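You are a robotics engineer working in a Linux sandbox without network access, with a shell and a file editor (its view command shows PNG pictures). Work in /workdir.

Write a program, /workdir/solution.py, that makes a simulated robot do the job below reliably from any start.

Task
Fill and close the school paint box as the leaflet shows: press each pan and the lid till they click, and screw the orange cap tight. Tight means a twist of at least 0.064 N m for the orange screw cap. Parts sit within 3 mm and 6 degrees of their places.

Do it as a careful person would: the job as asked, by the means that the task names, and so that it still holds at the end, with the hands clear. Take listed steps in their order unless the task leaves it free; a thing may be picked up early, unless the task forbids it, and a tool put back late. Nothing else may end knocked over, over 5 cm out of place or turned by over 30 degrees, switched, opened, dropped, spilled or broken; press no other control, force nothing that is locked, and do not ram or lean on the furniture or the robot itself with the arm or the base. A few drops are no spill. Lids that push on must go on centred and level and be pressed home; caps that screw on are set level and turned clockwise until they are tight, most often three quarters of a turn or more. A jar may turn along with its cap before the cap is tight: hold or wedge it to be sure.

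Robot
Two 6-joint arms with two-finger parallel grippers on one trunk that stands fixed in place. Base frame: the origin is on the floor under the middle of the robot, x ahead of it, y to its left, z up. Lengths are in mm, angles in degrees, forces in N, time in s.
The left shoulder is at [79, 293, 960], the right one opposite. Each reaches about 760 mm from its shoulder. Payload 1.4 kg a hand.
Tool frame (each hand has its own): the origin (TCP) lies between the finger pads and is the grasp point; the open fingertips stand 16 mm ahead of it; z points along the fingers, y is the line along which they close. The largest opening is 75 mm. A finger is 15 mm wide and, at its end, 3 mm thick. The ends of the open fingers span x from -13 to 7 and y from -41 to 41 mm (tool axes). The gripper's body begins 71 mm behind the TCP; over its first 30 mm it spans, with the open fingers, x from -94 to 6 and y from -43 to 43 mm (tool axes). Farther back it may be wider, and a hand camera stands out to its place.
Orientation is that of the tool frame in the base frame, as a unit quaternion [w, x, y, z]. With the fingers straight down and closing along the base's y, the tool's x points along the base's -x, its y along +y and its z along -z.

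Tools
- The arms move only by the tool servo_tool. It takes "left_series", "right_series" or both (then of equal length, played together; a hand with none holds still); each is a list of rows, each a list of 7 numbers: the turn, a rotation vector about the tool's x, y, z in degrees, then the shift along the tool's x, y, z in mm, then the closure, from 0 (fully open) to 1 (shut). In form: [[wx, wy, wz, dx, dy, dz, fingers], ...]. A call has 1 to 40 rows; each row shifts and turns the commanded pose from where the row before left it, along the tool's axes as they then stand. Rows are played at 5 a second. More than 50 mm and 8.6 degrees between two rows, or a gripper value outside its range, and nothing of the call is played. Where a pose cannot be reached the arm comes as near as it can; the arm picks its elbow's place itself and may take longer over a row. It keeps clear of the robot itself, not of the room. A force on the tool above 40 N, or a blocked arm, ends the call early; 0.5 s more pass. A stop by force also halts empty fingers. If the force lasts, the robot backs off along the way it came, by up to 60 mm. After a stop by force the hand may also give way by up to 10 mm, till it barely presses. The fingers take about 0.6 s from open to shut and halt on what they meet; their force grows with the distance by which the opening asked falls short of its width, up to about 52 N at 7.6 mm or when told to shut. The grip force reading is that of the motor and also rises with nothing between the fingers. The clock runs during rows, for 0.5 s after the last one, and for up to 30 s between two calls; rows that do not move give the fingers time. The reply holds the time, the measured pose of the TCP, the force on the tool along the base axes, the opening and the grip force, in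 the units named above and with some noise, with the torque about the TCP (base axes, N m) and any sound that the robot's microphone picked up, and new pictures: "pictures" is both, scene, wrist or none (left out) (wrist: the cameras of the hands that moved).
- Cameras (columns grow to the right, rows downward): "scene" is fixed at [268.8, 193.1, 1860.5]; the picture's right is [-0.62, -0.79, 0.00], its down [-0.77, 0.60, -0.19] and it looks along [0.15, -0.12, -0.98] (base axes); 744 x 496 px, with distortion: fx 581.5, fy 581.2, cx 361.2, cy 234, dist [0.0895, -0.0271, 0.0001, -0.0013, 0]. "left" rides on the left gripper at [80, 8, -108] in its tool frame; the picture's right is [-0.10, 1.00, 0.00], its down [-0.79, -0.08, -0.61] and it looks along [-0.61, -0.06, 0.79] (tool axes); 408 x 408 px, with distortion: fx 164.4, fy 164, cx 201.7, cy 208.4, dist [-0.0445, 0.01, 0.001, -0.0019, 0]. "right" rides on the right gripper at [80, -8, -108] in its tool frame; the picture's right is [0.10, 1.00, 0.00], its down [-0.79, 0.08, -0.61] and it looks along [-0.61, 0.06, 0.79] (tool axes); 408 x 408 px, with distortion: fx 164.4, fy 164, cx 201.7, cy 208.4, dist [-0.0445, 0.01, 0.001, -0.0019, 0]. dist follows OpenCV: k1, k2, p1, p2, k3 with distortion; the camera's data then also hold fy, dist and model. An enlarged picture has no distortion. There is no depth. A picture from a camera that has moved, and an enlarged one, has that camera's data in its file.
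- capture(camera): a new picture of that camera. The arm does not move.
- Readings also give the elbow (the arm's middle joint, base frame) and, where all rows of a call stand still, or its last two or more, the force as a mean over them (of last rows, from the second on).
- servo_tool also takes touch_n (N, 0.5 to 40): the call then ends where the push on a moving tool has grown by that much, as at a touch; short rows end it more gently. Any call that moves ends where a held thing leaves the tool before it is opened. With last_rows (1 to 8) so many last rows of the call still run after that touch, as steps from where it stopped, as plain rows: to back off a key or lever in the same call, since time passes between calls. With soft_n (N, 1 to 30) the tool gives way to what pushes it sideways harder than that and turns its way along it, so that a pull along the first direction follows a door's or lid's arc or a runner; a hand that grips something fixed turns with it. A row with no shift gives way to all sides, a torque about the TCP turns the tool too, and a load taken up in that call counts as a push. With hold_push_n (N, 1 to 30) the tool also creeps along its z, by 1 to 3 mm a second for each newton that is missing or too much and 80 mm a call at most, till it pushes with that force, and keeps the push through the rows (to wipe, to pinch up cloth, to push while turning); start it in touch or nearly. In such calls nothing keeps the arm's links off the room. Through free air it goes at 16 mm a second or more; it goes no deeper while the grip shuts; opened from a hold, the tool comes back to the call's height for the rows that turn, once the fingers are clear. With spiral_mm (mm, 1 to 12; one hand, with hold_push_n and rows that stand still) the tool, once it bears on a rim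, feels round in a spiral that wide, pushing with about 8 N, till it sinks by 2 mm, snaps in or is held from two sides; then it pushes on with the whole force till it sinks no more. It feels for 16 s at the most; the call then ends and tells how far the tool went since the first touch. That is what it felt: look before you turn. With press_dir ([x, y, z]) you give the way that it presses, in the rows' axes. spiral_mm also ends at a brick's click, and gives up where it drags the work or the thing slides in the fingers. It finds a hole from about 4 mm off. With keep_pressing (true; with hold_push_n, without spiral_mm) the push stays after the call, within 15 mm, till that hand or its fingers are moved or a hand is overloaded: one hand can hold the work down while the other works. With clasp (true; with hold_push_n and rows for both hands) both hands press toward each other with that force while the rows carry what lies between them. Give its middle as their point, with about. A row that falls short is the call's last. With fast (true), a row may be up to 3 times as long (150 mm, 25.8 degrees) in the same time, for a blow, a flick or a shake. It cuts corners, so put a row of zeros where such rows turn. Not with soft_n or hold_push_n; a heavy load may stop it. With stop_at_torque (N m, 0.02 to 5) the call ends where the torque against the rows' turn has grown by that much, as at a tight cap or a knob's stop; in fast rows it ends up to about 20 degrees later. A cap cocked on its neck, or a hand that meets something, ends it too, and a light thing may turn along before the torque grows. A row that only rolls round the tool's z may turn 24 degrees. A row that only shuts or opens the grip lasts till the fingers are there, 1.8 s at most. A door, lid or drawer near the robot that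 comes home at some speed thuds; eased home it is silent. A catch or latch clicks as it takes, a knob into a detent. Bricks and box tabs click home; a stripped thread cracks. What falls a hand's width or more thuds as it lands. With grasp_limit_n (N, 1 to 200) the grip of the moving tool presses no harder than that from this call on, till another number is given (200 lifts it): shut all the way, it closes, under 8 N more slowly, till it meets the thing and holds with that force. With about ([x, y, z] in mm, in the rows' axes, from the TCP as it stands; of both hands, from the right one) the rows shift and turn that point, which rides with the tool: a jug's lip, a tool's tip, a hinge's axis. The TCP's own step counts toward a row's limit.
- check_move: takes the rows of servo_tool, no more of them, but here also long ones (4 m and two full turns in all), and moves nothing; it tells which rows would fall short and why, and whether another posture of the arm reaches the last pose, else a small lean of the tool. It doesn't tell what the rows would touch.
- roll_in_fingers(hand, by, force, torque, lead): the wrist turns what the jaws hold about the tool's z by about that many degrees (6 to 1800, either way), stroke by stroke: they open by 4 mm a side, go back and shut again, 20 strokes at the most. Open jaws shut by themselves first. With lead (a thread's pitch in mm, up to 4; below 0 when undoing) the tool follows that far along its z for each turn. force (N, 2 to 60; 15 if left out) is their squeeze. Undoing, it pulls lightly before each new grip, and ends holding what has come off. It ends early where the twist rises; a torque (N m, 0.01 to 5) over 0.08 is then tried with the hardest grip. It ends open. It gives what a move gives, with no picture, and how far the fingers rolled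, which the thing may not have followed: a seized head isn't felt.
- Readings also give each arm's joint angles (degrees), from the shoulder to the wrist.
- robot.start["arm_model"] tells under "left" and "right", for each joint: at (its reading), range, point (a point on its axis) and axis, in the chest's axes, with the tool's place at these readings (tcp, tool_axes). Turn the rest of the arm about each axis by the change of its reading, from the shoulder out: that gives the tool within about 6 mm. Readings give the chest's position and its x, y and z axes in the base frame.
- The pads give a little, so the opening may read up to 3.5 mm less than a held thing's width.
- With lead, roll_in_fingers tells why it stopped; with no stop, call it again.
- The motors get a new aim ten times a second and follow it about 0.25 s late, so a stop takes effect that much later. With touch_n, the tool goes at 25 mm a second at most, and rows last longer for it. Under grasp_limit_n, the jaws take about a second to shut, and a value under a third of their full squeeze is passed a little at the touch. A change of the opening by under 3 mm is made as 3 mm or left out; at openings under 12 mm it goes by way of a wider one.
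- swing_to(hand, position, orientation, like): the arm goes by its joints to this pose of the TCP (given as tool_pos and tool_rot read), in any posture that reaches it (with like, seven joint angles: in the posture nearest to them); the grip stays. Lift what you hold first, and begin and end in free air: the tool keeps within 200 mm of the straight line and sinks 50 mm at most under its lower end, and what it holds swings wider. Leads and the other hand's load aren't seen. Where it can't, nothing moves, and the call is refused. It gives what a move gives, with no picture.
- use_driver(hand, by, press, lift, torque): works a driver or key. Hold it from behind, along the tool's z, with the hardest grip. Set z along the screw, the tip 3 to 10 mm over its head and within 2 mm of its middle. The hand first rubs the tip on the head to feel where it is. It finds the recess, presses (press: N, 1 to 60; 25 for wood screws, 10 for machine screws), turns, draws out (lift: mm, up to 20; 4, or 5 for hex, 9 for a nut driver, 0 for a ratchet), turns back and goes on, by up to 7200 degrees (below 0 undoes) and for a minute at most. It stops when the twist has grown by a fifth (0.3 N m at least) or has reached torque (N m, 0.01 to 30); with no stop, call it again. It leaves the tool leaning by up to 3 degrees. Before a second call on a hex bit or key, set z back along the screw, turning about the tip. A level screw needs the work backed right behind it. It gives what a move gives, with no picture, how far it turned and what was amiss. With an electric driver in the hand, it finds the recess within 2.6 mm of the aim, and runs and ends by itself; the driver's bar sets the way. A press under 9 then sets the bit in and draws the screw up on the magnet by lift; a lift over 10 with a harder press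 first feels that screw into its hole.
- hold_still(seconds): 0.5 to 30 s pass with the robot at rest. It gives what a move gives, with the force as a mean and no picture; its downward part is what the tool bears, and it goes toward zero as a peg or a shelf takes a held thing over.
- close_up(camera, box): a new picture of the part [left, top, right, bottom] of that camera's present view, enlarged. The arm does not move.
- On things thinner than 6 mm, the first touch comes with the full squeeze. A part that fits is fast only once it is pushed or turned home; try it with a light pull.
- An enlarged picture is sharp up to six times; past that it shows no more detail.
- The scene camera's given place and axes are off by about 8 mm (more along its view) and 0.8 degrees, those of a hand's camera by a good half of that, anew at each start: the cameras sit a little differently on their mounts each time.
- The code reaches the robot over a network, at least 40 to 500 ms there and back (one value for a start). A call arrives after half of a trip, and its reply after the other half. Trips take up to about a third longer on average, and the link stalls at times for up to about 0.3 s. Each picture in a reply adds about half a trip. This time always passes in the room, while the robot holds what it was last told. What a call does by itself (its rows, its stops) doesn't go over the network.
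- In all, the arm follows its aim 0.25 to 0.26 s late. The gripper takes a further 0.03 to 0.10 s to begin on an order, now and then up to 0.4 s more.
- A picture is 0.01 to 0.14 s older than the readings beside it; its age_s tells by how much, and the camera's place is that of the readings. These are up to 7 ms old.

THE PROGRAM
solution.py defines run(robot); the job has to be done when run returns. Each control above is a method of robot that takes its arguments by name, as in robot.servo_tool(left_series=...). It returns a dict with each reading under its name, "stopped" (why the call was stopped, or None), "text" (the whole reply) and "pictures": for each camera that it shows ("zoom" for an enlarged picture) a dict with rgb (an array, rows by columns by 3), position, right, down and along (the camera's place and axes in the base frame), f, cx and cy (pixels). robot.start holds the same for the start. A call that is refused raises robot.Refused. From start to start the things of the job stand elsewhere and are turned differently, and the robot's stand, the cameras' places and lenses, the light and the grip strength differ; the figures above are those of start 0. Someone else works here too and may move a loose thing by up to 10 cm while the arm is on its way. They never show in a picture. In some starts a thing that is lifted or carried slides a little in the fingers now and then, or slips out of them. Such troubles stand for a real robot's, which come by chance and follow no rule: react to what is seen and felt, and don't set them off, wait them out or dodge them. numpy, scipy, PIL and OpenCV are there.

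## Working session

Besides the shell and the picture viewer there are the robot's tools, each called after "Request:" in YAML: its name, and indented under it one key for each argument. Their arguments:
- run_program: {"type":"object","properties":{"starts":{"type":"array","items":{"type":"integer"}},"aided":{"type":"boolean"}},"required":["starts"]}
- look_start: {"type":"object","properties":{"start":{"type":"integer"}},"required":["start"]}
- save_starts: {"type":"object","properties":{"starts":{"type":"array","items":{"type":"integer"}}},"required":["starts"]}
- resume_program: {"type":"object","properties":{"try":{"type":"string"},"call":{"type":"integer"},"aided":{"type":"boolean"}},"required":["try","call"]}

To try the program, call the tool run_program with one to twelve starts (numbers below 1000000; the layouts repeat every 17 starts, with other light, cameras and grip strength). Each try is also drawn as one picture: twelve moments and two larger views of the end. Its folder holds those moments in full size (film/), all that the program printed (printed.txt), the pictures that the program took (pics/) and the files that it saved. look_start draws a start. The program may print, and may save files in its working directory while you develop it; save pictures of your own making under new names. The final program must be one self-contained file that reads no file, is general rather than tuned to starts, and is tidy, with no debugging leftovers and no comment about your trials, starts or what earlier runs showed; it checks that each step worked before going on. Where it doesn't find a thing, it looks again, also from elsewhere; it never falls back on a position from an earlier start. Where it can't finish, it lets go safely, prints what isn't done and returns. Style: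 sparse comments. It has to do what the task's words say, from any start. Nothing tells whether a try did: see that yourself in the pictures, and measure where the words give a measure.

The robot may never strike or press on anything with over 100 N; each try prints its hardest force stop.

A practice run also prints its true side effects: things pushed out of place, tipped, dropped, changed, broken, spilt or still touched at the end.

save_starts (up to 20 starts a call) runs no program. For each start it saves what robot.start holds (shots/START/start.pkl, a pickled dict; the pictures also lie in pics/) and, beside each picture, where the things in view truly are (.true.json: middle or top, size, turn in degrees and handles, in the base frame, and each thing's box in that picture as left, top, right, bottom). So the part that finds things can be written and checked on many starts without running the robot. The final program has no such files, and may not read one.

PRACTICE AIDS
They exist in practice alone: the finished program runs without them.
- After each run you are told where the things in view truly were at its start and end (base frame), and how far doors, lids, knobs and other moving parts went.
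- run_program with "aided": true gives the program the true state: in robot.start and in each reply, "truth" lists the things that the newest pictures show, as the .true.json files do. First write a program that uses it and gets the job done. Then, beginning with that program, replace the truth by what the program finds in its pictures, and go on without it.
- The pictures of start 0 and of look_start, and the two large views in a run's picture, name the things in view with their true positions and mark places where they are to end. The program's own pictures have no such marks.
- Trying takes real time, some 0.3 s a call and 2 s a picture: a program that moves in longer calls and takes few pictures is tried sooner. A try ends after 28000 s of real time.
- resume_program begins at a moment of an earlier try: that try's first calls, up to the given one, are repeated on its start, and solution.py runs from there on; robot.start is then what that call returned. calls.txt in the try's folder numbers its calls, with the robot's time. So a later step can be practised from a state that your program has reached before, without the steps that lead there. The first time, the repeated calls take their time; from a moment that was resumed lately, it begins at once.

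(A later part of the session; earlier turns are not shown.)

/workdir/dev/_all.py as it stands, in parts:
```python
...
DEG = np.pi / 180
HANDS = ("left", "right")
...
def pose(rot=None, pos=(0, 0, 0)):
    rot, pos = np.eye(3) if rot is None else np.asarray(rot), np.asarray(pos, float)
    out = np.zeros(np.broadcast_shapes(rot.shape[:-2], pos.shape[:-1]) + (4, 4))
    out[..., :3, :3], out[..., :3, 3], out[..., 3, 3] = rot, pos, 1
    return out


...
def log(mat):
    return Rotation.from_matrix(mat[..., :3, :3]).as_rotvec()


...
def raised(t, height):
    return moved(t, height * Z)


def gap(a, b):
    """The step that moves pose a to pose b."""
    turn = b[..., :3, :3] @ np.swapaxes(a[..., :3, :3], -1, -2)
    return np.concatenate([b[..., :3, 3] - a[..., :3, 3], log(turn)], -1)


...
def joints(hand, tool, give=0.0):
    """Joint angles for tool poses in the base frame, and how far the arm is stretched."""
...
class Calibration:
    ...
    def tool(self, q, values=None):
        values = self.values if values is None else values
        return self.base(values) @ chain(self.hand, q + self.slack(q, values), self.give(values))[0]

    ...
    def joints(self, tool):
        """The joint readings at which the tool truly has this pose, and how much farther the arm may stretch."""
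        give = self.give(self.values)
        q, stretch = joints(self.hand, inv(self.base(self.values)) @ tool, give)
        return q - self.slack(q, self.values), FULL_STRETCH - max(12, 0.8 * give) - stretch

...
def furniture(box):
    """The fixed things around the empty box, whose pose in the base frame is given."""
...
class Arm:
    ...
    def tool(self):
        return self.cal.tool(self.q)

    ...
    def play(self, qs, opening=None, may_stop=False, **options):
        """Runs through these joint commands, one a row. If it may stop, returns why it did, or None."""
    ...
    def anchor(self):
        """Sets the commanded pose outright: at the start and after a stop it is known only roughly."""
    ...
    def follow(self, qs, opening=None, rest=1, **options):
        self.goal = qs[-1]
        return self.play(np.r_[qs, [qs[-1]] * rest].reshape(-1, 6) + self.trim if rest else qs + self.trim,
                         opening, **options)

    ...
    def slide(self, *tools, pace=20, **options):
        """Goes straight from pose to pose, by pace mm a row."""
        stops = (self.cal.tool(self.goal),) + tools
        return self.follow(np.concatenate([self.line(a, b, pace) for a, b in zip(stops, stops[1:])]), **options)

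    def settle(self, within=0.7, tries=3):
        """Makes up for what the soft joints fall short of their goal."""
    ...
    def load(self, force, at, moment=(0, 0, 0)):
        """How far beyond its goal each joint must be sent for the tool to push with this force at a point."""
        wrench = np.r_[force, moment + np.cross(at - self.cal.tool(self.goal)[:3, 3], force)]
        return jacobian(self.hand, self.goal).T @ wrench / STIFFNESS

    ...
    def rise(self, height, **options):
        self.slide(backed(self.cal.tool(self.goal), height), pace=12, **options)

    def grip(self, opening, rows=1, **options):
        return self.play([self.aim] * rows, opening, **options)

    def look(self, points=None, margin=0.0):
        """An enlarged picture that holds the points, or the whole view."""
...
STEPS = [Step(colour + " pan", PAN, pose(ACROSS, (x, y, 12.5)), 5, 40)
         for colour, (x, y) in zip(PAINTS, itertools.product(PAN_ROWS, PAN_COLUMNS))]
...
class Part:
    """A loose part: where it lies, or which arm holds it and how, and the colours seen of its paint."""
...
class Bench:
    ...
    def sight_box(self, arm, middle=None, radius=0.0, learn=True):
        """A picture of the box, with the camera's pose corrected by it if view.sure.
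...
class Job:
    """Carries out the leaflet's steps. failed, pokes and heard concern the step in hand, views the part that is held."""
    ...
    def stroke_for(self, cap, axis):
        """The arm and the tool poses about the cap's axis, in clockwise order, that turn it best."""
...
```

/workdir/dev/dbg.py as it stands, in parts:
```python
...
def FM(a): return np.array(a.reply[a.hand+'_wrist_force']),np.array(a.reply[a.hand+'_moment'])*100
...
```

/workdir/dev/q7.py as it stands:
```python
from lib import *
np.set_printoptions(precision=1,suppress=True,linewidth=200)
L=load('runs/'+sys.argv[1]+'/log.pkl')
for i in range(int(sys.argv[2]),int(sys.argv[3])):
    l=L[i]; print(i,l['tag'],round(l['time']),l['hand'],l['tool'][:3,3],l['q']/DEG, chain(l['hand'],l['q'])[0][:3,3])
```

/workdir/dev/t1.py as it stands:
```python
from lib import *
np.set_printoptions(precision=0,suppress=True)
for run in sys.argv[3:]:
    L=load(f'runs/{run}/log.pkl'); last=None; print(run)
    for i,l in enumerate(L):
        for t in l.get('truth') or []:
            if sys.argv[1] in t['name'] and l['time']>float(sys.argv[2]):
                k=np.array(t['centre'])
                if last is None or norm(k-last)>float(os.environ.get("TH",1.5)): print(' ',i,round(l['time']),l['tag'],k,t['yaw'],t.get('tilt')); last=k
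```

```bash
cd /workdir; for r in runs/031* runs/030*; do echo == $r; awk '/===== cap/,/===== brush/' $r/trace.txt | grep 'stroke\|turned\|let_go' | awk '/stroke/,0' | cut -c1-130 | tail -8; done
```

```text
== runs/031_start116
[1824|399]   turned (True, 9) 30.7 [3.5 3.5 0.5] [-3.  0. -2.]
[1824|399]   let_go 50.0 [3.5 3.5 0.5] [-3.  0. -2.] at [ 32.8 -86.4  39. ] yaw -9 w 30.7
[1852|402]   turned (True, 5) 30.4 [ 0.  -0.4  1. ] [1. 1. 3.]
[1852|402]   let_go 50.0 [ 0.  -0.4  1. ] [1. 1. 3.] at [ 31.6 -89.9  44.7] yaw 20 w 30.4
[1874|405]   turned (True, 0) 30.4 [-4.2 -1.9 -0.2] [ 1. -4.  4.]
[1874|405]   let_go 50.0 [-4.2 -1.9 -0.2] [ 1. -4.  4.] at [ 34.6 -91.1  39.1] yaw 57 w 30.4
[1900|408]   turned (True, 0) 30.4 [-3.3 -2.  -0.2] [ 2. -5.  3.]
[1900|408]   let_go 50.0 [-3.3 -2.  -0.2] [ 2. -5.  3.] at [ 35.2 -91.5  40.7] yaw 57 w 30.4
== runs/031_start69
[1408|367]   turned (False, 13) 30.7 [-8.6  2.7  2.6] [-3. -9.  2.]
[1408|367]   let_go 50.0 [-8.6  2.7  2.6] [-3. -9.  2.] at [ 37.1 -82.1  39.4] yaw -75 w 30.7
[1434|370]   turned (False, 13) 29.9 [-0.9 -0.1  2.7] [-2. -6.  7.]
[1434|370]   let_go 50.0 [-0.9 -0.1  2.7] [-2. -6.  7.] at [ 37.2 -81.   39.4] yaw -75 w 29.9
[1455|373]   turned (True, 3) 29.9 [-1.7  1.3  0.3] [-6. -7.  3.]
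[1455|373]   let_go 50.0 [-1.7  1.3  0.3] [-6. -7.  3.] at [ 34.2 -86.7  40. ] yaw 0 w 29.9
[1476|376]   turned (True, 1) 30.4 [-3.4  2.3  0.5] [ 5.  1. -2.]
[1476|376]   let_go 50.0 [-3.4  2.3  0.5] [ 5.  1. -2.] at [ 34.4 -88.5  46.4] yaw 18 w 30.4
== runs/031_start70
[1640|405]   let_go 50.0 [-2.1 -0.8  2.5] [ 6. -5.  4.] at [ 29.8 -87.3  37.6] yaw -7 w 30.8
[1660|408]   turned (True, 8) 30.5 [7.7 3.9 0.5] [-3.  3. -7.]
[1660|408]   let_go 50.0 [7.7 3.9 0.5] [-3.  3. -7.] at [ 31.8 -88.7  38.6] yaw -3 w 30.5
[1687|411]   turned (True, 7) 30.5 [3.  1.8 0.6] [ 1.  1. -1.]
[1687|411]   let_go 50.0 [3.  1.8 0.6] [ 1.  1. -1.] at [ 30.4 -87.8  38.9] yaw 5 w 30.5
[1707|414]   turned (True, 1) 30.0 [-8.6 -2.6  1.4] [ 3. -8. -7.]
[1707|414]   let_go 50.0 [-8.6 -2.6  1.4] [ 3. -8. -7.] at [ 35.8 -92.6  45. ] yaw 53 w 30.0
[4318|1555]   let_go 41.7 [-3.3 -0.5  4.4] [-3. 15. -1.] at [ 24.6 -86.2  46.1] yaw 0 w 30.2
== runs/031_start71
[1248|345]   turned (True, 5) 30.6 [-1.5  0.  -0.7] [ 6.  0. -2.]
[1248|345]   let_go 50.0 [-1.5  0.  -0.7] [ 6.  0. -2.] at [ 32.9 -90.3  40. ] yaw 27 w 30.6
[1272|348]   turned (True, 5) 30.8 [-2.1 -0.5  0.1] [ 3. -6.  6.]
[1272|348]   let_go 50.0 [-2.1 -0.5  0.1] [ 3. -6.  6.] at [ 33.1 -91.3  39.8] yaw 33 w 30.8
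[1291|351]   turned (True, 1) 30.6 [8.1 1.6 0.2] [-1.  7.  5.]
[1291|351]   let_go 50.0 [8.1 1.6 0.2] [-1.  7.  5.] at [ 33.8 -94.4  39.7] yaw 61 w 30.6
[1308|354]   turned (True, 1) 30.6 [-3.1 -0.6  0.2] [ 1. -5. -1.]
[1308|354]   let_go 50.0 [-3.1 -0.6  0.2] [ 1. -5. -1.] at [ 34.8 -92.9  39.3] yaw 64 w 30.6
== runs/031_start72
[1439|323]   turned (True, 9) 30.3 [ 0.6  0.4 -0.3] [-1. -5. -7.]
[1439|323]   let_go 50.0 [ 0.6  0.4 -0.3] [-1. -5. -7.] at [ 34.7 -89.2  39. ] yaw 23 w 30.3
[1469|326]   turned (True, 9) 30.6 [-6.9 -2.1  0.6] [ 1. -8. -1.]
[1469|326]   let_go 50.0 [-6.9 -2.1  0.6] [ 1. -8. -1.] at [ 34.7 -90.   40.6] yaw 24 w 30.6
[1500|329]   turned (True, 1) 30.3 [-4.  -2.4  0.1] [  2.   0. -12.]
[1500|329]   let_go 50.0 [-4.  -2.4  0.1] [  2.   0. -12.] at [ 37.6 -90.2  39.9] yaw 86 w 30.3
[1520|332]   turned (True, 1) 29.9 [-6.7 -2.5  0.2] [6. 2. 8.]
[1520|332]   let_go 50.0 [-6.7 -2.5  0.2] [6. 2. 8.] at [ 36.9 -92.9  41.5] yaw 81 w 29.9
== runs/031_start73
[1260|368]   turned (True, 5) 30.5 [-5.7  4.6  0.2] [-4. -1. -3.]
[1260|368]   let_go 50.0 [-5.7  4.6  0.2] [-4. -1. -3.] at [ 35.3 -86.6  42.1] yaw -9 w 30.5
[1286|371]   turned (True, 14) 30.0 [ 0.8 -0.8  1.6] [4. 1. 7.]
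[1286|371]   let_go 50.0 [ 0.8 -0.8  1.6] [4. 1. 7.] at [ 37.8 -84.5  43.8] yaw -73 w 30.0
[1306|374]   turned (True, 1) 30.0 [-1.5  1.4  1.3] [ 0. -3.  4.]
[1306|374]   let_go 50.0 [-1.5  1.4  1.3] [ 0. -3.  4.] at [ 35.7 -88.4  41.3] yaw 21 w 30.0
[1328|377]   turned (True, 1) 30.0 [-1.6  1.2 -0.1] [-1. -2.  4.]
[1328|377]   let_go 50.0 [-1.6  1.2 -0.1] [-1. -2.  4.] at [ 36.  -88.9  41.3] yaw 21 w 30.0
== runs/031_start74
[1684|414]   turned (True, 1) 30.7 [-3.6 -2.1  0.2] [-4.  3. -4.]
[1684|414]   let_go 50.0 [-3.6 -2.1  0.2] [-4.  3. -4.] at [ 33.4 -93.8  38. ] yaw 59 w 30.7
[1708|417]   turned (False, 10) 30.7 [-1.4 -1.4  1.9] [ 4. -4.  2.]
[1708|417]   let_go 50.0 [-1.4 -1.4  1.9] [ 4. -4.  2.] at [ 30.8 -88.8  39. ] yaw -7 w 30.7
[1733|420]   turned (True, 3) 30.3 [-1.9 -0.2 -0.7] [ 3. -5.  2.]
[1733|420]   let_go 50.0 [-1.9 -0.2 -0.7] [ 3. -5.  2.] at [ 32.7 -92.7  39. ] yaw 43 w 30.3
[1747|423]   turned (True, 1) 30.3 [-5.8 -1.3  1. ] [ 6. -6. -9.]
[1747|423]   let_go 50.0 [-5.8 -1.3  1. ] [ 6. -6. -9.] at [ 33.9 -93.2  40.4] yaw 62 w 30.3
== runs/031_start76
[1352|362]   turned (False, 11) 30.7 [-1.9 -2.1  1.6] [ 3. -8.  5.]
[1352|362]   let_go 50.0 [-1.9 -2.1  1.6] [ 3. -8.  5.] at [ 32.1 -86.   39.2] yaw -14 w 30.7
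[1377|365]   turned (True, 9) 30.4 [3.1 1.7 0.3] [-3. -3.  0.]
[1377|365]   let_go 50.0 [3.1 1.7 0.3] [-3. -3.  0.] at [ 34.  -87.1  40.3] yaw 3 w 30.4
[1400|368]   turned (True, 2) 30.7 [-3.5 -1.1  0.7] [ 0. -1.  3.]
[1400|368]   let_go 50.0 [-3.5 -1.1  0.7] [ 0. -1.  3.] at [ 35.5 -90.9  45.1] yaw 52 w 30.7
[1420|371]   turned (True, 1) 30.4 [-7.3 -2.6 -0.4] [-3. -2. -2.]
[1420|371]   let_go 50.0 [-7.3 -2.6 -0.4] [-3. -2. -2.] at [ 37.4 -90.9  39.6] yaw 62 w 30.4
== runs/031_start78
[1418|383]   turned (False, 11) 30.9 [ 4.7 -3.2  3. ] [2. 2. 7.]
[1418|383]   let_go 50.0 [ 4.7 -3.2  3. ] [2. 2. 7.] at [ 37.6 -81.3  43.6] yaw -67 w 30.9
[1437|386]   turned (False, 11) 30.2 [ 7.3 -3.3  4.2] [-4.  3.  1.]
[1437|386]   let_go 50.0 [ 7.3 -3.3  4.2] [-4.  3.  1.] at [ 37.5 -83.7  41.4] yaw -67 w 30.2
[1457|389]   turned (True, 2) 30.3 [-3.   1.6 -0.1] [-3. -1.  5.]
[1457|389]   let_go 50.0 [-3.   1.6 -0.1] [-3. -1.  5.] at [ 34.3 -86.9  41.8] yaw 1 w 30.3
[1477|392]   turned (True, 1) 30.2 [ 2.2 -1.3  0.3] [-1.  1.  3.]
[1477|392]   let_go 50.0 [ 2.2 -1.3  0.3] [-1.  1.  3.] at [ 32.5 -87.3  43.5] yaw 7 w 30.2
== runs/031_start84
[1367|358]   turned (False, 13) 30.8 [-4.7  1.3  3.2] [ 3. -1.  5.]
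[1367|358]   let_go 50.0 [-4.7  1.3  3.2] [ 3. -1.  5.] at [ 39.1 -83.3  42. ] yaw -83 w 30.8
[1393|361]   turned (True, 6) 30.8 [-2.1  0.8 -0.3] [-4.  5.  0.]
[1393|361]   let_go 50.0 [-2.1  0.8 -0.3] [-4.  5.  0.] at [ 36.4 -86.   44.9] yaw -30 w 30.8
[1412|364]   turned (True, 1) 30.2 [-0.8  0.2  0. ] [  6.  -2. -11.]
[1412|364]   let_go 50.0 [-0.8  0.2  0. ] [  6.  -2. -11.] at [ 38.2 -87.   43. ] yaw 7 w 30.2
[1431|367]   turned (True, 1) 30.5 [-6.5  4.7 -0.7] [-5. -2. -4.]
[1431|367]   let_go 50.0 [-6.5  4.7 -0.7] [-5. -2. -4.] at [ 35.7 -87.2  41.8] yaw 8 w 30.5
== runs/031_start89
[1157|335]   turned (False, 18) 30.2 [-2.2 -1.   3.1] [-1. -4.  3.]
[1157|335]   let_go 50.0 [-2.2 -1.   3.1] [-1. -4.  3.] at [ 35.1 -84.5  40.9] yaw -45 w 30.2
[1187|338]   turned (False, 18) 30.5 [-1.3  0.1  2.3] [ 1.  0. 10.]
[1187|338]   let_go 50.0 [-1.3  0.1  2.3] [ 1.  0. 10.] at [ 36.1 -86.8  40.9] yaw -44 w 30.5
[1205|341]   turned (True, 2) 30.8 [ 7.6  1.7 -0.4] [8. 0. 4.]
[1205|341]   let_go 50.0 [ 7.6  1.7 -0.4] [8. 0. 4.] at [ 36.7 -91.2  39.7] yaw 78 w 30.8
[1223|344]   turned (True, 1) 30.5 [-1.8  0.1  0. ] [-5.  2.  1.]
[1223|344]   let_go 50.0 [-1.8  0.1  0. ] [-5.  2.  1.] at [ 38.5 -90.7  46. ] yaw 85 w 30.5
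== runs/031_start96
[1390|364]   turned (False, 8) 30.8 [-0.5 -2.1  3.2] [  1. -11.   9.]
[1390|364]   let_go 50.0 [-0.5 -2.1  3.2] [  1. -11.   9.] at [ 32.3 -88.3  38. ] yaw 1 w 30.8
[1412|367]   turned (False, 8) 30.6 [-1.2 -1.7  1.6] [ 4. -6.  8.]
[1412|367]   let_go 50.0 [-1.2 -1.7  1.6] [ 4. -6.  8.] at [ 30.7 -88.3  40. ] yaw 0 w 30.6
[1433|370]   turned (True, 3) 30.4 [-4.  -1.5 -0.1] [ 1. -7.  2.]
[1433|370]   let_go 50.0 [-4.  -1.5 -0.1] [ 1. -7.  2.] at [ 32.4 -92.6  40. ] yaw 41 w 30.4
[1452|373]   turned (True, 2) 29.8 [-5.6 -3.   1.7] [ 0. -1. -1.]
[1452|373]   let_go 50.0 [-5.6 -3.   1.7] [ 0. -1. -1.] at [ 30.9 -93.7  43.9] yaw 49 w 29.8
== runs/030_start68
[1332|359]   turned (False, 10) 30.8 [-1.4 -1.2  1.9] [ 3. -6.  7.]
[1332|359]   let_go 50.0 [-1.4 -1.2  1.9] [ 3. -6.  7.] at [ 30.3 -87.2  38.7] yaw -7 w 30.8
[1363|362]   turned (False, 10) 29.8 [-0.7  0.1  2.4] [-6. -8.  6.]
[1363|362]   let_go 50.0 [-0.7  0.1  2.4] [-6. -8.  6.] at [ 29.7 -86.8  41.7] yaw -7 w 29.8
[1388|365]   turned (True, 3) 30.6 [-2.9 -0.9  0.2] [ 0. -8.  2.]
[1388|365]   let_go 50.0 [-2.9 -0.9  0.2] [ 0. -8.  2.] at [ 32.9 -91.7  39.5] yaw 42 w 30.6
[1410|368]   turned (True, 1) 30.0 [-8.6 -2.9  0.8] [ 3. -4. -2.]
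[1410|368]   let_go 50.0 [-8.6 -2.9  0.8] [ 3. -4. -2.] at [ 33.6 -94.2  37.8] yaw 59 w 30.0
== runs/030_start69
[1172|324]   turned (True, 8) 30.2 [ 2.1 -0.3  1.4] [  1.  -6. -10.]
[1172|324]   let_go 50.0 [ 2.1 -0.3  1.4] [  1.  -6. -10.] at [ 36.6 -85.6  39.7] yaw -40 w 30.2
[1198|327]   turned (True, 7) 30.4 [0.6 0.7 0.4] [-3.  2. -2.]
[1198|327]   let_go 50.0 [0.6 0.7 0.4] [-3.  2. -2.] at [ 35.2 -85.1  39.4] yaw -29 w 30.4
[1220|330]   turned (False, 13) 30.7 [-1.7  0.2  2.7] [-6. -5.  5.]
[1220|330]   let_go 50.0 [-1.7  0.2  2.7] [-6. -5.  5.] at [ 37.6 -81.7  38.9] yaw -75 w 30.7
[1248|333]   turned (True, 10) 30.7 [ 3.3 -1.   1.8] [ 4. -5. -4.]
[1248|333]   let_go 50.0 [ 3.3 -1.   1.8] [ 4. -5. -4.] at [ 36.7 -83.   38.9] yaw -56 w 30.7
== runs/030_start70
[2192|503]   turned (False, 9) 30.2 [ 0.2 -0.8  3.7] [ 1. -2.  4.]
[2192|503]   let_go 50.0 [ 0.2 -0.8  3.7] [ 1. -2.  4.] at [ 30.6 -87.1  39.2] yaw -7 w 30.2
[2221|506]   turned (True, 5) 30.0 [ 0.8 -0.4 -0.1] [ 6. -4.  9.]
[2221|506]   let_go 50.0 [ 0.8 -0.4 -0.1] [ 6. -4.  9.] at [ 31.1 -90.4  38.9] yaw 22 w 30.0
[2250|509]   turned (True, 1) 30.2 [-2.8 -0.9  0.1] [1. 5. 0.]
[2250|509]   let_go 50.0 [-2.8 -0.9  0.1] [1. 5. 0.] at [ 34.1 -93.4  41.6] yaw 53 w 30.2
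[2274|512]   turned (True, 1) 30.2 [-1.4  0.8  0.2] [-2.  5. -7.]
[2274|512]   let_go 50.0 [-1.4  0.8  0.2] [-2.  5. -7.] at [ 34.3 -93.   40.8] yaw 53 w 30.2
== runs/030_start71
== runs/030_start72
[1736|378]   turned (True, 1) 30.3 [-0.5 -0.4  0.4] [-1.  2.  1.]
[1736|378]   let_go 50.0 [-0.5 -0.4  0.4] [-1.  2.  1.] at [ 37.3 -92.2  43.8] yaw 82 w 30.3
[1754|381]   turned (False, 0) 33.0 [-2.2 -1.1  1.3] [2. 3. 3.]
[1754|381]   let_go 50.0 [-2.2 -1.1  1.3] [2. 3. 3.] at [ 38.  -91.4  37.1] yaw 90 w 33.0
[1784|384]   turned (True, 1) 29.9 [-8.5 -2.4 -0.3] [-3. -7. -4.]
[1784|384]   let_go 50.0 [-8.5 -2.4 -0.3] [-3. -7. -4.] at [ 38.1 -92.7  41.4] yaw 83 w 29.9
[1808|387]   turned (True, 1) 29.9 [-2.3 -1.7  1.2] [-1.  0.  7.]
[1808|387]   let_go 50.0 [-2.3 -1.7  1.2] [-1.  0.  7.] at [ 38.2 -91.8  45.1] yaw 84 w 29.9
== runs/030_start78
== runs/030_start80
[1626|391]   turned (False, 8) 30.1 [9.3 4.7 1.8] [ 0. 11. 12.]
[1626|391]   let_go 50.0 [9.3 4.7 1.8] [ 0. 11. 12.] at [ 31. -88.  38.] yaw 1 w 30.1
[1657|394]   turned (True, 7) 30.7 [3.  1.7 1.2] [-1.  7.  1.]
[1657|394]   let_go 50.0 [3.  1.7 1.2] [-1.  7.  1.] at [ 33.2 -88.6  38.7] yaw 8 w 30.7
[1686|397]   turned (True, 3) 30.6 [-0.4 -0.9  0.5] [ 4. -7.  2.]
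[1686|397]   let_go 50.0 [-0.4 -0.9  0.5] [ 4. -7.  2.] at [ 33.4 -91.6  43.4] yaw 35 w 30.6
[1710|400]   turned (True, 1) 30.2 [-9.5 -4.6  1.4] [  5. -11.  -3.]
[1710|400]   let_go 50.0 [-9.5 -4.6  1.4] [  5. -11.  -3.] at [ 34.1 -92.9  38.4] yaw 55 w 30.2
== runs/030_start81
[1523|317]   turned (True, 7) 30.6 [1.2 1.  0.6] [2. 0. 4.]
[1523|317]   let_go 50.0 [1.2 1.  0.6] [2. 0. 4.] at [ 33.4 -88.7  39.9] yaw 15 w 30.6
[1556|320]   turned (True, 4) 30.0 [-0.9 -0.3  0.2] [1. 4. 6.]
[1556|320]   let_go 50.0 [-0.9 -0.3  0.2] [1. 4. 6.] at [ 34.4 -91.6  43.1] yaw 41 w 30.0
[1584|323]   turned (True, 1) 30.9 [ 0.3 -0.9 -0.6] [-2.  3.  0.]
[1584|323]   let_go 50.0 [ 0.3 -0.9 -0.6] [-2.  3.  0.] at [ 34.6 -92.3  40.8] yaw 63 w 30.9
[1617|326]   turned (True, 1) 30.9 [-8.1 -1.4  0.4] [-4. -2.  2.]
[1617|326]   let_go 50.0 [-8.1 -1.4  0.4] [-4. -2.  2.] at [ 35.8 -93.   42.1] yaw 62 w 30.9
== runs/030_start83
[1121|305]   turned (False, 18) 30.4 [2.5 1.1 3.1] [-1.  2.  1.]
[1121|305]   let_go 50.0 [2.5 1.1 3.1] [-1.  2.  1.] at [ 36.7 -87.5  39.5] yaw -15 w 30.4
[1148|308]   turned (True, 17) 30.4 [-0.1 -0.7 -0.4] [ 0. -2.  3.]
[1148|308]   let_go 50.0 [-0.1 -0.7 -0.4] [ 0. -2.  3.] at [ 39.4 -87.1  39.9] yaw -7 w 30.4
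[1171|311]   turned (True, 3) 30.8 [1.  1.1 0.1] [-4.  2.  0.]
[1171|311]   let_go 50.0 [1.  1.1 0.1] [-4.  2.  0.] at [ 39.8 -89.6  40.3] yaw 101 w 30.8
[1196|314]   turned (True, 1) 30.4 [1.  0.6 0.6] [-3.  1.  1.]
[1196|314]   let_go 50.0 [1.  0.6 0.6] [-3.  1.  1.] at [ 39.9 -88.8  42.2] yaw 115 w 30.4
== runs/030_start92
[1678|377]   turned (False, 12) 30.7 [-1.6 -1.9  0.9] [ 3. -5.  2.]
[1678|377]   let_go 50.0 [-1.6 -1.9  0.9] [ 3. -5.  2.] at [ 29.7 -85.6  39.2] yaw -14 w 30.7
[1710|380]   turned (True, 8) 30.4 [2.4 1.6 0.6] [-2.  7. -2.]
[1710|380]   let_go 50.0 [2.4 1.6 0.6] [-2.  7. -2.] at [ 31.5 -89.   41.3] yaw 11 w 30.4
[1735|383]   turned (True, 1) 31.0 [-2.4 -2.  -0.4] [0. 0. 5.]
[1735|383]   let_go 50.0 [-2.4 -2.  -0.4] [0. 0. 5.] at [ 36.9 -91.3  39.6] yaw 71 w 31.0
[1761|386]   turned (True, 1) 30.7 [-3.1 -1.2  0.2] [ 1. -5.  0.]
[1761|386]   let_go 50.0 [-3.1 -1.2  0.2] [ 1. -5.  0.] at [ 36.5 -92.7  40.8] yaw 69 w 30.7
== runs/030_start96
[1920|521]   turned (False, 9) 30.4 [4.3 3.7 1.5] [ 3. -8.  2.]
[1920|521]   let_go 50.0 [4.3 3.7 1.5] [ 3. -8.  2.] at [ 30.5 -87.3  42.6] yaw -7 w 30.4
[1945|524]   turned (False, 9) 30.9 [-2.  -1.9  2.2] [ 1. -8. 11.]
[1945|524]   let_go 50.0 [-2.  -1.9  2.2] [ 1. -8. 11.] at [ 30.  -86.6  38.7] yaw -7 w 30.9
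[1971|527]   turned (True, 3) 30.4 [-8.  -3.7  0.4] [ 3. -5.  1.]
[1971|527]   let_go 50.0 [-8.  -3.7  0.4] [ 3. -5.  1.] at [ 33.3 -94.   39. ] yaw 35 w 30.4
[1995|530]   turned (True, 1) 30.1 [-8.8 -3.9  0.9] [ 4. -7.  2.]
[1995|530]   let_go 50.0 [-8.8 -3.9  0.9] [ 4. -7.  2.] at [ 31.5 -94.4  39.4] yaw 53 w 30.1
== runs/030_start99
[2166|384]   turned (False, 10) 30.9 [-2.9 -1.8  1.8] [-4. -5.  0.]
[2166|384]   let_go 50.0 [-2.9 -1.8  1.8] [-4. -5.  0.] at [ 31.1 -86.3  38.4] yaw -15 w 30.9
[2198|387]   turned (True, 8) 29.9 [0.7 0.8 1.4] [0. 3. 2.]
[2198|387]   let_go 50.0 [0.7 0.8 1.4] [0. 3. 2.] at [ 33.7 -88.3  39.2] yaw 0 w 29.9
[2229|390]   turned (True, 2) 30.6 [-3.9 -1.8 -0.6] [ 2. -7.  5.]
[2229|390]   let_go 50.0 [-3.9 -1.8 -0.6] [ 2. -7.  5.] at [ 32.4 -93.   40.9] yaw 45 w 30.6
[2260|393]   turned (True, 1) 30.3 [-2.6 -1.1  0.8] [1. 0. 3.]
[2260|393]   let_go 50.0 [-2.6 -1.1  0.8] [1. 0. 3.] at [ 33.6 -90.8  46.4] yaw 54 w 30.3
```

```bash
cd /workdir; head -5 runs/031_start70/calls.txt | cut -c1-300; awk '$0 ~ /(169[89]|170[0-9]|171[0-2])\.[0-9]/' runs/031_start70/calls.txt | cut -c1-400 | head -30; python dev/q7.py 031_start70 412 417; python dev/t1.py "water well" 1690 031_start70 2>&1 | head -20
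```

```text
1 0.8 s swing_to
2 3.3 s servo_tool
3 3.5 s close_up
4 4.5 s swing_to
5 7.0 s servo_tool
1275 1698.5 s servo_tool
1276 1698.7 s close_up
1277 1700.2 s servo_tool
1278 1701.3 s servo_tool
1279 1702.3 s servo_tool
1280 1704.4 s servo_tool
1281 1705.5 s servo_tool
1282 1706.8 s servo_tool
1283 1707.7 s servo_tool
1284 1709.0 s servo_tool
1285 1710.3 s servo_tool
1286 1711.4 s servo_tool
1287 1711.6 s close_up
1288 1712.2 s close_up
412 sight_box<seat_seen 1693 right [ 33.9 -93.8  54.9] [ 17.6  67.   48.6  31.3  30.1 -33.4] [617.6 -57.2 799. ]
413 seat_seen<tighten 1693 right [ 34.3 -93.7  54.8] [ 17.6  67.   48.6  31.3  30.1 -33.4] [617.6 -57.2 799. ]
414 sight_box<turn_cap 1698 right [ 35.4 -94.4  40.8] [ 17.5  69.   47.7  30.7  30.3 -34. ] [618.7 -57.8 785.1]
415 sight_box<seat_seen 1711 right [ 33.6 -93.3  53.7] [ 17.8  67.6  47.3  32.4  29.7 -33.7] [617.2 -56.3 797.9]
416 seat_seen<tighten 1711 right [ 33.9 -92.5  53.6] [ 17.8  67.7  47.1  32.6  29.7 -33.7] [617.3 -56.3 797.7]
031_start70
  412 1693 sight_box<seat_seen [616. -47. 768.] 179.0 0
  415 1711 sight_box<seat_seen [622. -50. 776.] -179.0 0
  428 1751 check_hold<take [622. -49. 804.] -179.0 1
  429 1755 check_hold<bring [615. -48. 801.] -175.0 2
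  431 1760 check_hold<offset [617. -49. 782.] -175.0 2
  433 1764 check_hold<offset [617. -48. 780.] -175.0 1
  437 1770 check_hold<offset [615. -48. 778.] -175.0 1
  439 1776 check_hold<offset [616. -47. 776.] -175.0 1
  443 1785 check_hold<offset [618. -46. 776.] -175.0 1
  445 1789 check_hold<offset [616. -47. 775.] -175.0 1
  453 1804 check_hold<insert [610. -46. 791.] -174.0 1
  454 1812 check_hold<offset [616. -46. 780.] -174.0 1
  456 1815 check_hold<offset [615. -47. 776.] -174.0 1
  458 1818 check_hold<offset [615. -48. 779.] -174.0 1
  460 1822 check_hold<offset [616. -47. 781.] -174.0 1
  462 1825 check_hold<offset [618. -46. 776.] -174.0 2
  466 1834 check_hold<offset [616. -47. 776.] -175.0 2
  474 1851 check_hold<offset [618. -46. 776.] -174.0 2
  476 1853 check_hold<insert [616. -46. 793.] -174.0 2
```

```bash
cd /workdir; cat src/15_calib.py; ls dev; cat dev/build.py; grep -l "capture" dev/*.py
```

```text
# ---------------------------------------------------------------- self-calibration

class Calibration:
    """Where an arm's tool and camera truly are in the box's frame, learnt from what the camera sees.

    The unknowns are the box's pose, the joints' offsets, their sag and the camera's seat.
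    For fine work in one posture, a patch takes up what they leave unexplained.
    """

    SPREAD = np.r_[sigmas((30, 30, 15), (0.3, 0.3, 2)), np.multiply((0.4, 0.5, 0.5, 3, 3, 3), DEG),
                   np.multiply((0, 0.05, 0.05, 0.1, 0.1, 0), DEG / 100) + 1e-9, sigmas(4, 0.6)]
    DROOP = np.multiply((0, -0.45, 0.5, 0, 0, 0), DEG)
    SAG = np.multiply((0, 0.17, -0.1, 0.52, 0.61, 0), DEG / 100)
    LEAN = np.multiply((0, 0, 0, 0, 0.6, 0), DEG)
    PLAY = sigmas(0.8, 0.13)

    def __init__(self, hand, box, seat):
        self.hand, self.box, self.seat = hand, box, seat
        self.values, self.spread = np.zeros(24), np.diag(self.SPREAD ** 2)
        self.sightings, self.seat_info = [], np.zeros((6, 6))
        self.seat_sum, self.patch = np.zeros(6), np.eye(4)

    def slack(self, q, values):
        tool, axes, points = chain(self.hand, q)
        weight = apply(tool, [[-40.0, 0, -100]])
        lever = (np.cross(weight - points, -Z) * axes).sum(-1)
        return self.DROOP + values[6:12] + (self.SAG + values[12:18]) * lever

    @staticmethod
    def give(values):
        return 3.5 * abs(values[9]) / DEG

    def base(self, values):
        return self.patch @ inv(moved(self.box, self.LEAN + values[:6]))

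    def tool(self, q, values=None):
        values = self.values if values is None else values
        return self.base(values) @ chain(self.hand, q + self.slack(q, values), self.give(values))[0]

    def mount(self, values=None):
        return moved(self.seat, (self.values if values is None else values)[18:])

    def camera(self, q, values=None):
        return self.tool(q, values) @ self.mount(values)

    def joints(self, tool):
        """The joint readings at which the tool truly has this pose, and how much farther the arm may stretch."""
        give = self.give(self.values)
        q, stretch = joints(self.hand, inv(self.base(self.values)) @ tool, give)
        return q - self.slack(q, self.values), FULL_STRETCH - max(12, 0.8 * give) - stretch

    def slopes(self, q):
        here = self.camera(q)
        return np.stack([gap(here, self.camera(q, self.values + 1e-5 * e)) / 1e-5 for e in np.eye(24)], -1)

    def doubt(self, q):
        """Covariance of the camera's pose at these joint readings."""
        slopes = self.slopes(q)
        return slopes @ self.spread @ slopes.T + np.diag(self.PLAY ** 2)

    def pin(self, q, camera):
        patch = camera @ inv(self.camera(q)) @ self.patch
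        self.patch = pose(exp(log(patch)), patch[:3, 3])

    def unpin(self):
        self.patch = np.eye(4)

    def add_camera(self, q, camera, info):
        self.sightings.append((q, camera, np.linalg.solve(np.eye(6) + info * self.PLAY ** 2, info)))
        self.solve()

    def add_mount(self, mount, info):
        self.seat_info = self.seat_info + info
        self.seat_sum = self.seat_sum + info @ gap(self.seat, mount)
        self.solve()

    def solve(self):
        self.unpin()
        for _ in range(2 if len(self.sightings) < 8 else 1):
            info, pull = np.diag(self.SPREAD ** -2.0), -self.values / self.SPREAD ** 2
            info[18:, 18:] += self.seat_info
            pull[18:] += self.seat_sum - self.seat_info @ self.values[18:]
            if self.sightings:
                q, seen, trust = map(np.array, zip(*self.sightings))
                slopes, miss = self.slopes(q), gap(self.camera(q), seen)
                if len(q) > 4:
                    trust = trust / (1 + np.einsum("ni,nij,nj->n", miss, trust, miss) / 30)[:, None, None]
                info += np.einsum("nia,nij,njb->ab", slopes, trust, slopes, optimize=True)
                pull += np.einsum("nia,nij,nj->a", slopes, trust, miss)
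            scale = np.outer(self.SPREAD, self.SPREAD)
            self.spread = np.linalg.inv(info * scale) * scale
            self.values = self.values + self.spread @ pull


def carry_over(frm, to):
    """Turns a small step of a rigid thing, given at one point, into its step at another point."""
    out = np.eye(6)
    out[:3, 3:] = np.cross(np.eye(3), to - frm).T
    return out
_all.py
a1.py
a2.py
a3.py
a4.py
a5.py
a6.py
ba.py
ba2.py
base.py
body.pkl
build.py
c1.py
c10.py
c2.py
c3.py
c4.py
c5.py
c6.py
c7.py
c8.py
c9.py
cal.pkl
cal2.pkl
cal3.pkl
d1.py
dbg.py
e1.py
e2.py
e3.py
e4.py
e5.py
ed.py
holds.pkl
inbox.pkl
k1.py
kin.py
kin0.py
l1.py
l2.py
l3.py
l4.py
lay.py
lib.py
m1.py
mont.py
p1.py
p2.py
p3.py
p4.py
p5.py
p6.py
q1.py
q2.py
q3.py
q4.py
q5.py
q6.npy
q6.py
q7.py
q8.py
q9.py
r1.py
r10.pkl
r10.py
r2.py
r3.py
r4.py
r5.py
r6.pkl
r6.py
r7.py
r8.py
r9.py
reach.py
s1.py
s2.py
t1.py
t2.py
t3.py
t4.py
t5.py
v1.py
v2.py
v3.py
v4.py
v5.py
v6.py
w1.py
w10.py
w2.py
w3.py
w4.py
w5.py
w6.py
w7.py
w8.py
w9.py
x1.py
x2.py
x3.py
x4.py
x5.py
x6.py
xbase.py
y1.py
y2.py
z1.py
z1a.py
z1b.py
z1c.py
z1d.py
z2.py
z3.py
z4.py
z5.py
z6.py
z7.py
z8.py
z9.py
import glob,sys
s=''.join(open(f).read() for f in sorted(glob.glob('/workdir/src/[0-9]*.py')))
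for f in sys.argv[1:]: s+='\n\n'+open(f).read()
open('/workdir/solution.py','w').write(s); compile(s,'solution.py','exec'); print(len(s.split('\n')),'lines')
dev/base.py
```

```bash
cd /workdir; cp -r src src_031; cat > dev/u1.py <<'EOF'

def well(job,arm,tag):
    arm.look(np.array([39,-88,25.]),40)
    t=[x for x in arm.truth or [] if 'well' in x['name']]
    print('   ',tag,'tool',arm.tool[:3,3],'w',arm.opening,'F',FM(arm)[0],'well',t and {k:v for k,v in t[0].items() if k in('middle','top','turn','tilt')})
def run(robot):
    robot.start['pictures']={h:robot.capture(camera=h)['pictures'][h] for h in HANDS}
    r=robot.hold_still(seconds=0.5)
    for k,v in r.items():
        if k!='pictures': robot.start[k]=v
    job=Job(robot); b=job.bench
    d=pickle.load(open('/workdir/runs/031_start70/parts.pkl','rb'))
    for a,(box,seat,values) in zip(b.arms,d['cal']):
        a.cal.box,a.cal.seat,a.cal.values=box,seat,values; a.cal.spread=a.cal.spread*0.05
    b.fixed=furniture(d['cal'][0][0]); b.arms[0].parked=True; b.surveyed=True
    for st in STEPS[:14]:
        p=Part(st.shape,st.goal); p.home=True; b.parts.append(p)
    cap=b.parts[-1]; cap.home=False; cap.pose=pose(None,(39.3,-87.8,28.1))
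    arm=b.arms[1]; arm.anchor(); arm.rise(14)
    b.sight_box(arm,cap.spot,75,False)
    axis=pose(None,cap.spot*(1,1,0)); arm,stroke=job.stroke_for(cap,axis)
    for k in range(8):
        for height in (12, 0):
            arm.slide(raised(axis@stroke[0], height), pace=6)
            arm.settle(1.0)
        b.sight_box(arm, cap.spot, 75, False)
        arm.slide(axis@stroke[0], pace=6)
        arm.settle()
        arm.grip(0, may_stop=True, grasp_limit_n=20)
        well(job,arm,'gripped')
        start, commands = arm.tool, []
        for arm.goal in arm.cal.joints(axis@stroke)[0]:
            commands.append(arm.goal + arm.trim + arm.load(-3 * Z, cap.spot))
        arm.play(commands[:1] * 2)
        print('    pushed',arm.tool[:3,3],FM(arm)[0])
        stop = arm.play(commands[1:] + commands[-1:] * 2, may_stop=True, stop_at_torque=0.16)
        print(k,stop,round(-gap(start, arm.tool)[5]/DEG)); 
        if k==0: print(arm.reply['text'])
        well(job,arm,'stopped')
        if k%2==0:
            arm.slide(raised(arm.tool, start[2, 3] - arm.tool[2, 3] - 1), pace=3, may_stop=True)
            well(job,arm,'lowered')
        arm.goal = arm.q
        arm.trim = arm.load(-0.7 * Z, arm.tool[:3, 3])
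        arm.follow([arm.goal], rest=0, may_stop=True)
        well(job,arm,'eased')
        arm.grip(50, 2, may_stop=True); arm.trim=np.zeros(6)
        well(job,arm,'opened')
        arm.rise(14)
        well(job,arm,'risen')
EOF
python dev/build.py dev/dbg.py dev/u1.py; python - <<'EOF'
import pickle
L=pickle.load(open('/workdir/runs/031_start70/log.pkl','rb'))
print([t for t in L[412]['truth'] if 'well' in t['name']])
EOF
cat runs/031_start70/printed.txt | tail -20 | cut -c1-600
```

```text
2461 lines
[{'name': 'square water well', 'centre': [616.0, -47.0, 768.0], 'size': [34.0, 34.0, 25.0], 'yaw': 179.0, 'tilt': 0, 'foot_top_z': [756.0, 781.0]}]
Stopped: the cap does not go in. Not done: cap, brush, eraser, dabber, lid
[268] SETBACK white pan something is in the way transfer advance persist
[544]   !! left ['follow', 'let_go', 'release'] ['heard: pop']
[548]  poke orange pan
[1401] SETBACK cap the part is not where it was take transfer advance
[1711] SETBACK cap the cap is not on its neck advance persist fit_in
[1902]  inserted cap False [ 7.3 -0.5  6.  -0.7  0.8 -3.9]
[1910] SETBACK cap something is in the way transfer advance persist
[2064]  inserted cap False [ 7.3 -0.5  6.  -0.6  0.9 11.1]
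done 13 cpu 194 clicks 12 mem [347, 280]
```

```bash
cd /workdir; sed -i "s/('middle','top','turn','tilt')/('centre','yaw','tilt')/" dev/u1.py; python dev/build.py dev/dbg.py dev/u1.py
```

```text
2461 lines
```

Request:
resume_program:
  try: "031_start70"
  call: 1276
  aided: true

```text
start 70: the program ran to its end; ended at 1859 s after 174 calls; force stops 0; side effects: none; picture: runs/032_start70/film.png
truly, at the start (base frame, mm): paint brush middle [500.0, 320.0, 764.0], turned -90.0 degrees; yellow dabber middle [499.0, 447.0, 761.0], turned 114.0 degrees; green eraser middle [424.0, 358.0, 759.0], turned 86.0 degrees; square water well middle [444.0, 259.0, 764.0], turned -54.0 degrees; white paint pan middle [565.0, -373.0, 759.0], turned -141.0 degrees; yellow paint pan middle [671.0, -213.0, 759.0], turned -154.0 degrees; orange paint pan middle [649.0, -387.0, 754.0], turned 2.0 degrees; red paint pan middle [648.0, -145.0, 759.0], turned -33.0 degrees; pink paint pan middle [670.0, -323.0, 759.0], turned -52.0 degrees; purple paint pan middle [438.0, -254.0, 759.0], turned -29.0 degrees; blue paint pan middle [441.0, -172.0, 759.0], turned -18.0 degrees; teal paint pan middle [579.0, -294.0, 759.0], turned 16.0 degrees; green paint pan middle [391.0, -308.0, 747.0], turned -121.0 degrees; brown paint pan middle [506.0, -224.0, 759.0], turned -131.0 degrees; grey paint pan middle [388.0, -211.0, 747.0], turned 32.0 degrees; black paint pan middle [449.0, -382.0, 756.0], turned -42.0 degrees
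truly, at the end (base frame, mm): paint brush middle [501.0, 320.0, 764.0], turned -90.0 degrees; yellow dabber middle [499.0, 447.0, 761.0], turned 114.0 degrees; green eraser middle [424.0, 358.0, 759.0], turned 86.0 degrees; square water well middle [616.0, -47.0, 768.0], turned -179.0 degrees; white paint pan middle [619.0, 137.0, 764.0], turned -91.0 degrees; yellow paint pan middle [619.0, 109.0, 764.0], turned -91.0 degrees; orange paint pan middle [619.0, 81.0, 764.0], turned 90.0 degrees; red paint pan middle [619.0, 53.0, 764.0], turned -90.0 degrees; pink paint pan middle [619.0, 25.0, 764.0], turned -90.0 degrees; purple paint pan middle [619.0, -3.0, 764.0], turned -90.0 degrees; blue paint pan middle [563.0, 137.0, 764.0], turned 90.0 degrees; teal paint pan middle [563.0, 109.0, 764.0], turned 90.0 degrees; green paint pan middle [563.0, 81.0, 764.0], turned -90.0 degrees; brown paint pan middle [563.0, 53.0, 764.0], turned -90.0 degrees; grey paint pan middle [563.0, 25.0, 764.0], turned 90.0 degrees; black paint pan middle [563.0, -3.0, 764.0], turned 91.0 degrees
ped tool [ 35.8 -94.5  38.3] w 30.8 F [-2.1 -1.   0.8] well {'centre': [616.0, -47.0, 769.0], 'yaw': 179.0, 'tilt': 0}
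    pushed [ 34.6 -93.8  38. ] [5.2 1.8 2.9]
5 stopped in row 3 (right hand): the torque grew by the amount asked; the commanded pose is now the measured one 4
    stopped tool [ 33.6 -93.1  38.3] w 30.5 F [-0.4  0.7  1.2] well {'centre': [616.0, -47.0, 769.0], 'yaw': -178.0, 'tilt': 2}
    eased tool [ 34.1 -94.   38.9] w 30.2 F [ 1.7  0.  -0.3] well {'centre': [616.0, -47.0, 769.0], 'yaw': -178.0, 'tilt': 2}
    opened tool [ 34.  -93.9  38.5] w 50.2 F [ 0.2  0.4 -0.5] well {'centre': [616.0, -47.0, 768.0], 'yaw': -178.0, 'tilt': 0}
    risen tool [ 33.6 -93.8  45.5] w 50.2 F [-1.3  0.  -0.7] well {'centre': [616.0, -47.0, 768.0], 'yaw': -178.0, 'tilt': 0}
    gripped tool [ 34.9 -95.3  38.5] w 30.8 F [-0.5  0.7 -0.8] well {'centre': [616.0, -48.0, 769.0], 'yaw': 180.0, 'tilt': 0}
    pushed [ 33.7 -95.8  37.7] [-0.9 -0.4  2.2]
6 stopped in row 3 (right hand): the torque grew by the amount asked; the commanded pose is now the measured one 16
    stopped tool [ 31.1 -94.8  37.6] w 29.7 F [-8.3 -2.   0.7] well {'centre': [616.0, -47.0, 769.0], 'yaw': 179.0, 'tilt': 0}
    lowered tool [ 30.8 -94.   38.4] w 29.7 F [-1.4  0.5 -0.1] well {'centre': [616.0, -47.0, 769.0], 'yaw': 179.0, 'tilt': 0}
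    eased tool [ 30.9 -94.   37.8] w 29.7 F [ 5.9  2.6 -0.9] well {'centre': [616.0, -47.0, 768.0], 'yaw': 178.0, 'tilt': 0}
    opened tool [ 28.1 -94.   36.8] w 49.7 F [-1.6  0.7  0.7] well {'centre': [616.0, -48.0, 768.0], 'yaw': -180.0, 'tilt': 0}
    risen tool [ 27.3 -94.4  44.1] w 49.7 F [-0.1 -0.4 -1.5] well {'centre': [616.0, -48.0, 768.0], 'yaw': -180.0, 'tilt': 0}
    gripped tool [ 35.1 -94.4  38.1] w 30.8 F [ 0.7 -0.5  0.5] well {'centre': [616.0, -47.0, 769.0], 'yaw': 179.0, 'tilt': 0}
    pushed [ 35.  -94.6  37.3] [-0.5 -0.3  3.9]
7 stopped in row 3 (right hand): the torque grew by the amount asked; the commanded pose is now the measured one 4
    stopped tool [ 35.5 -91.5  40. ] w 30.5 F [-2.6  0.1  0.4] well {'centre': [616.0, -47.0, 771.0], 'yaw': -177.0, 'tilt': 0}
    eased tool [ 36.2 -92.4  40.1] w 30.5 F [1.8 1.  1.3] well {'centre': [616.0, -47.0, 771.0], 'yaw': -177.0, 'tilt': 0}
    opened tool [ 35.3 -92.3  39. ] w 50.5 F [1.3 0.3 0.7] well {'centre': [616.0, -47.0, 768.0], 'yaw': -179.0, 'tilt': 0}
    risen tool [ 34.9 -93.1  49.6] w 50.5 F [ 3.4  0.8 -0.6] well {'centre': [616.0, -47.0, 768.0], 'yaw': -179.0, 'tilt': 0}
```

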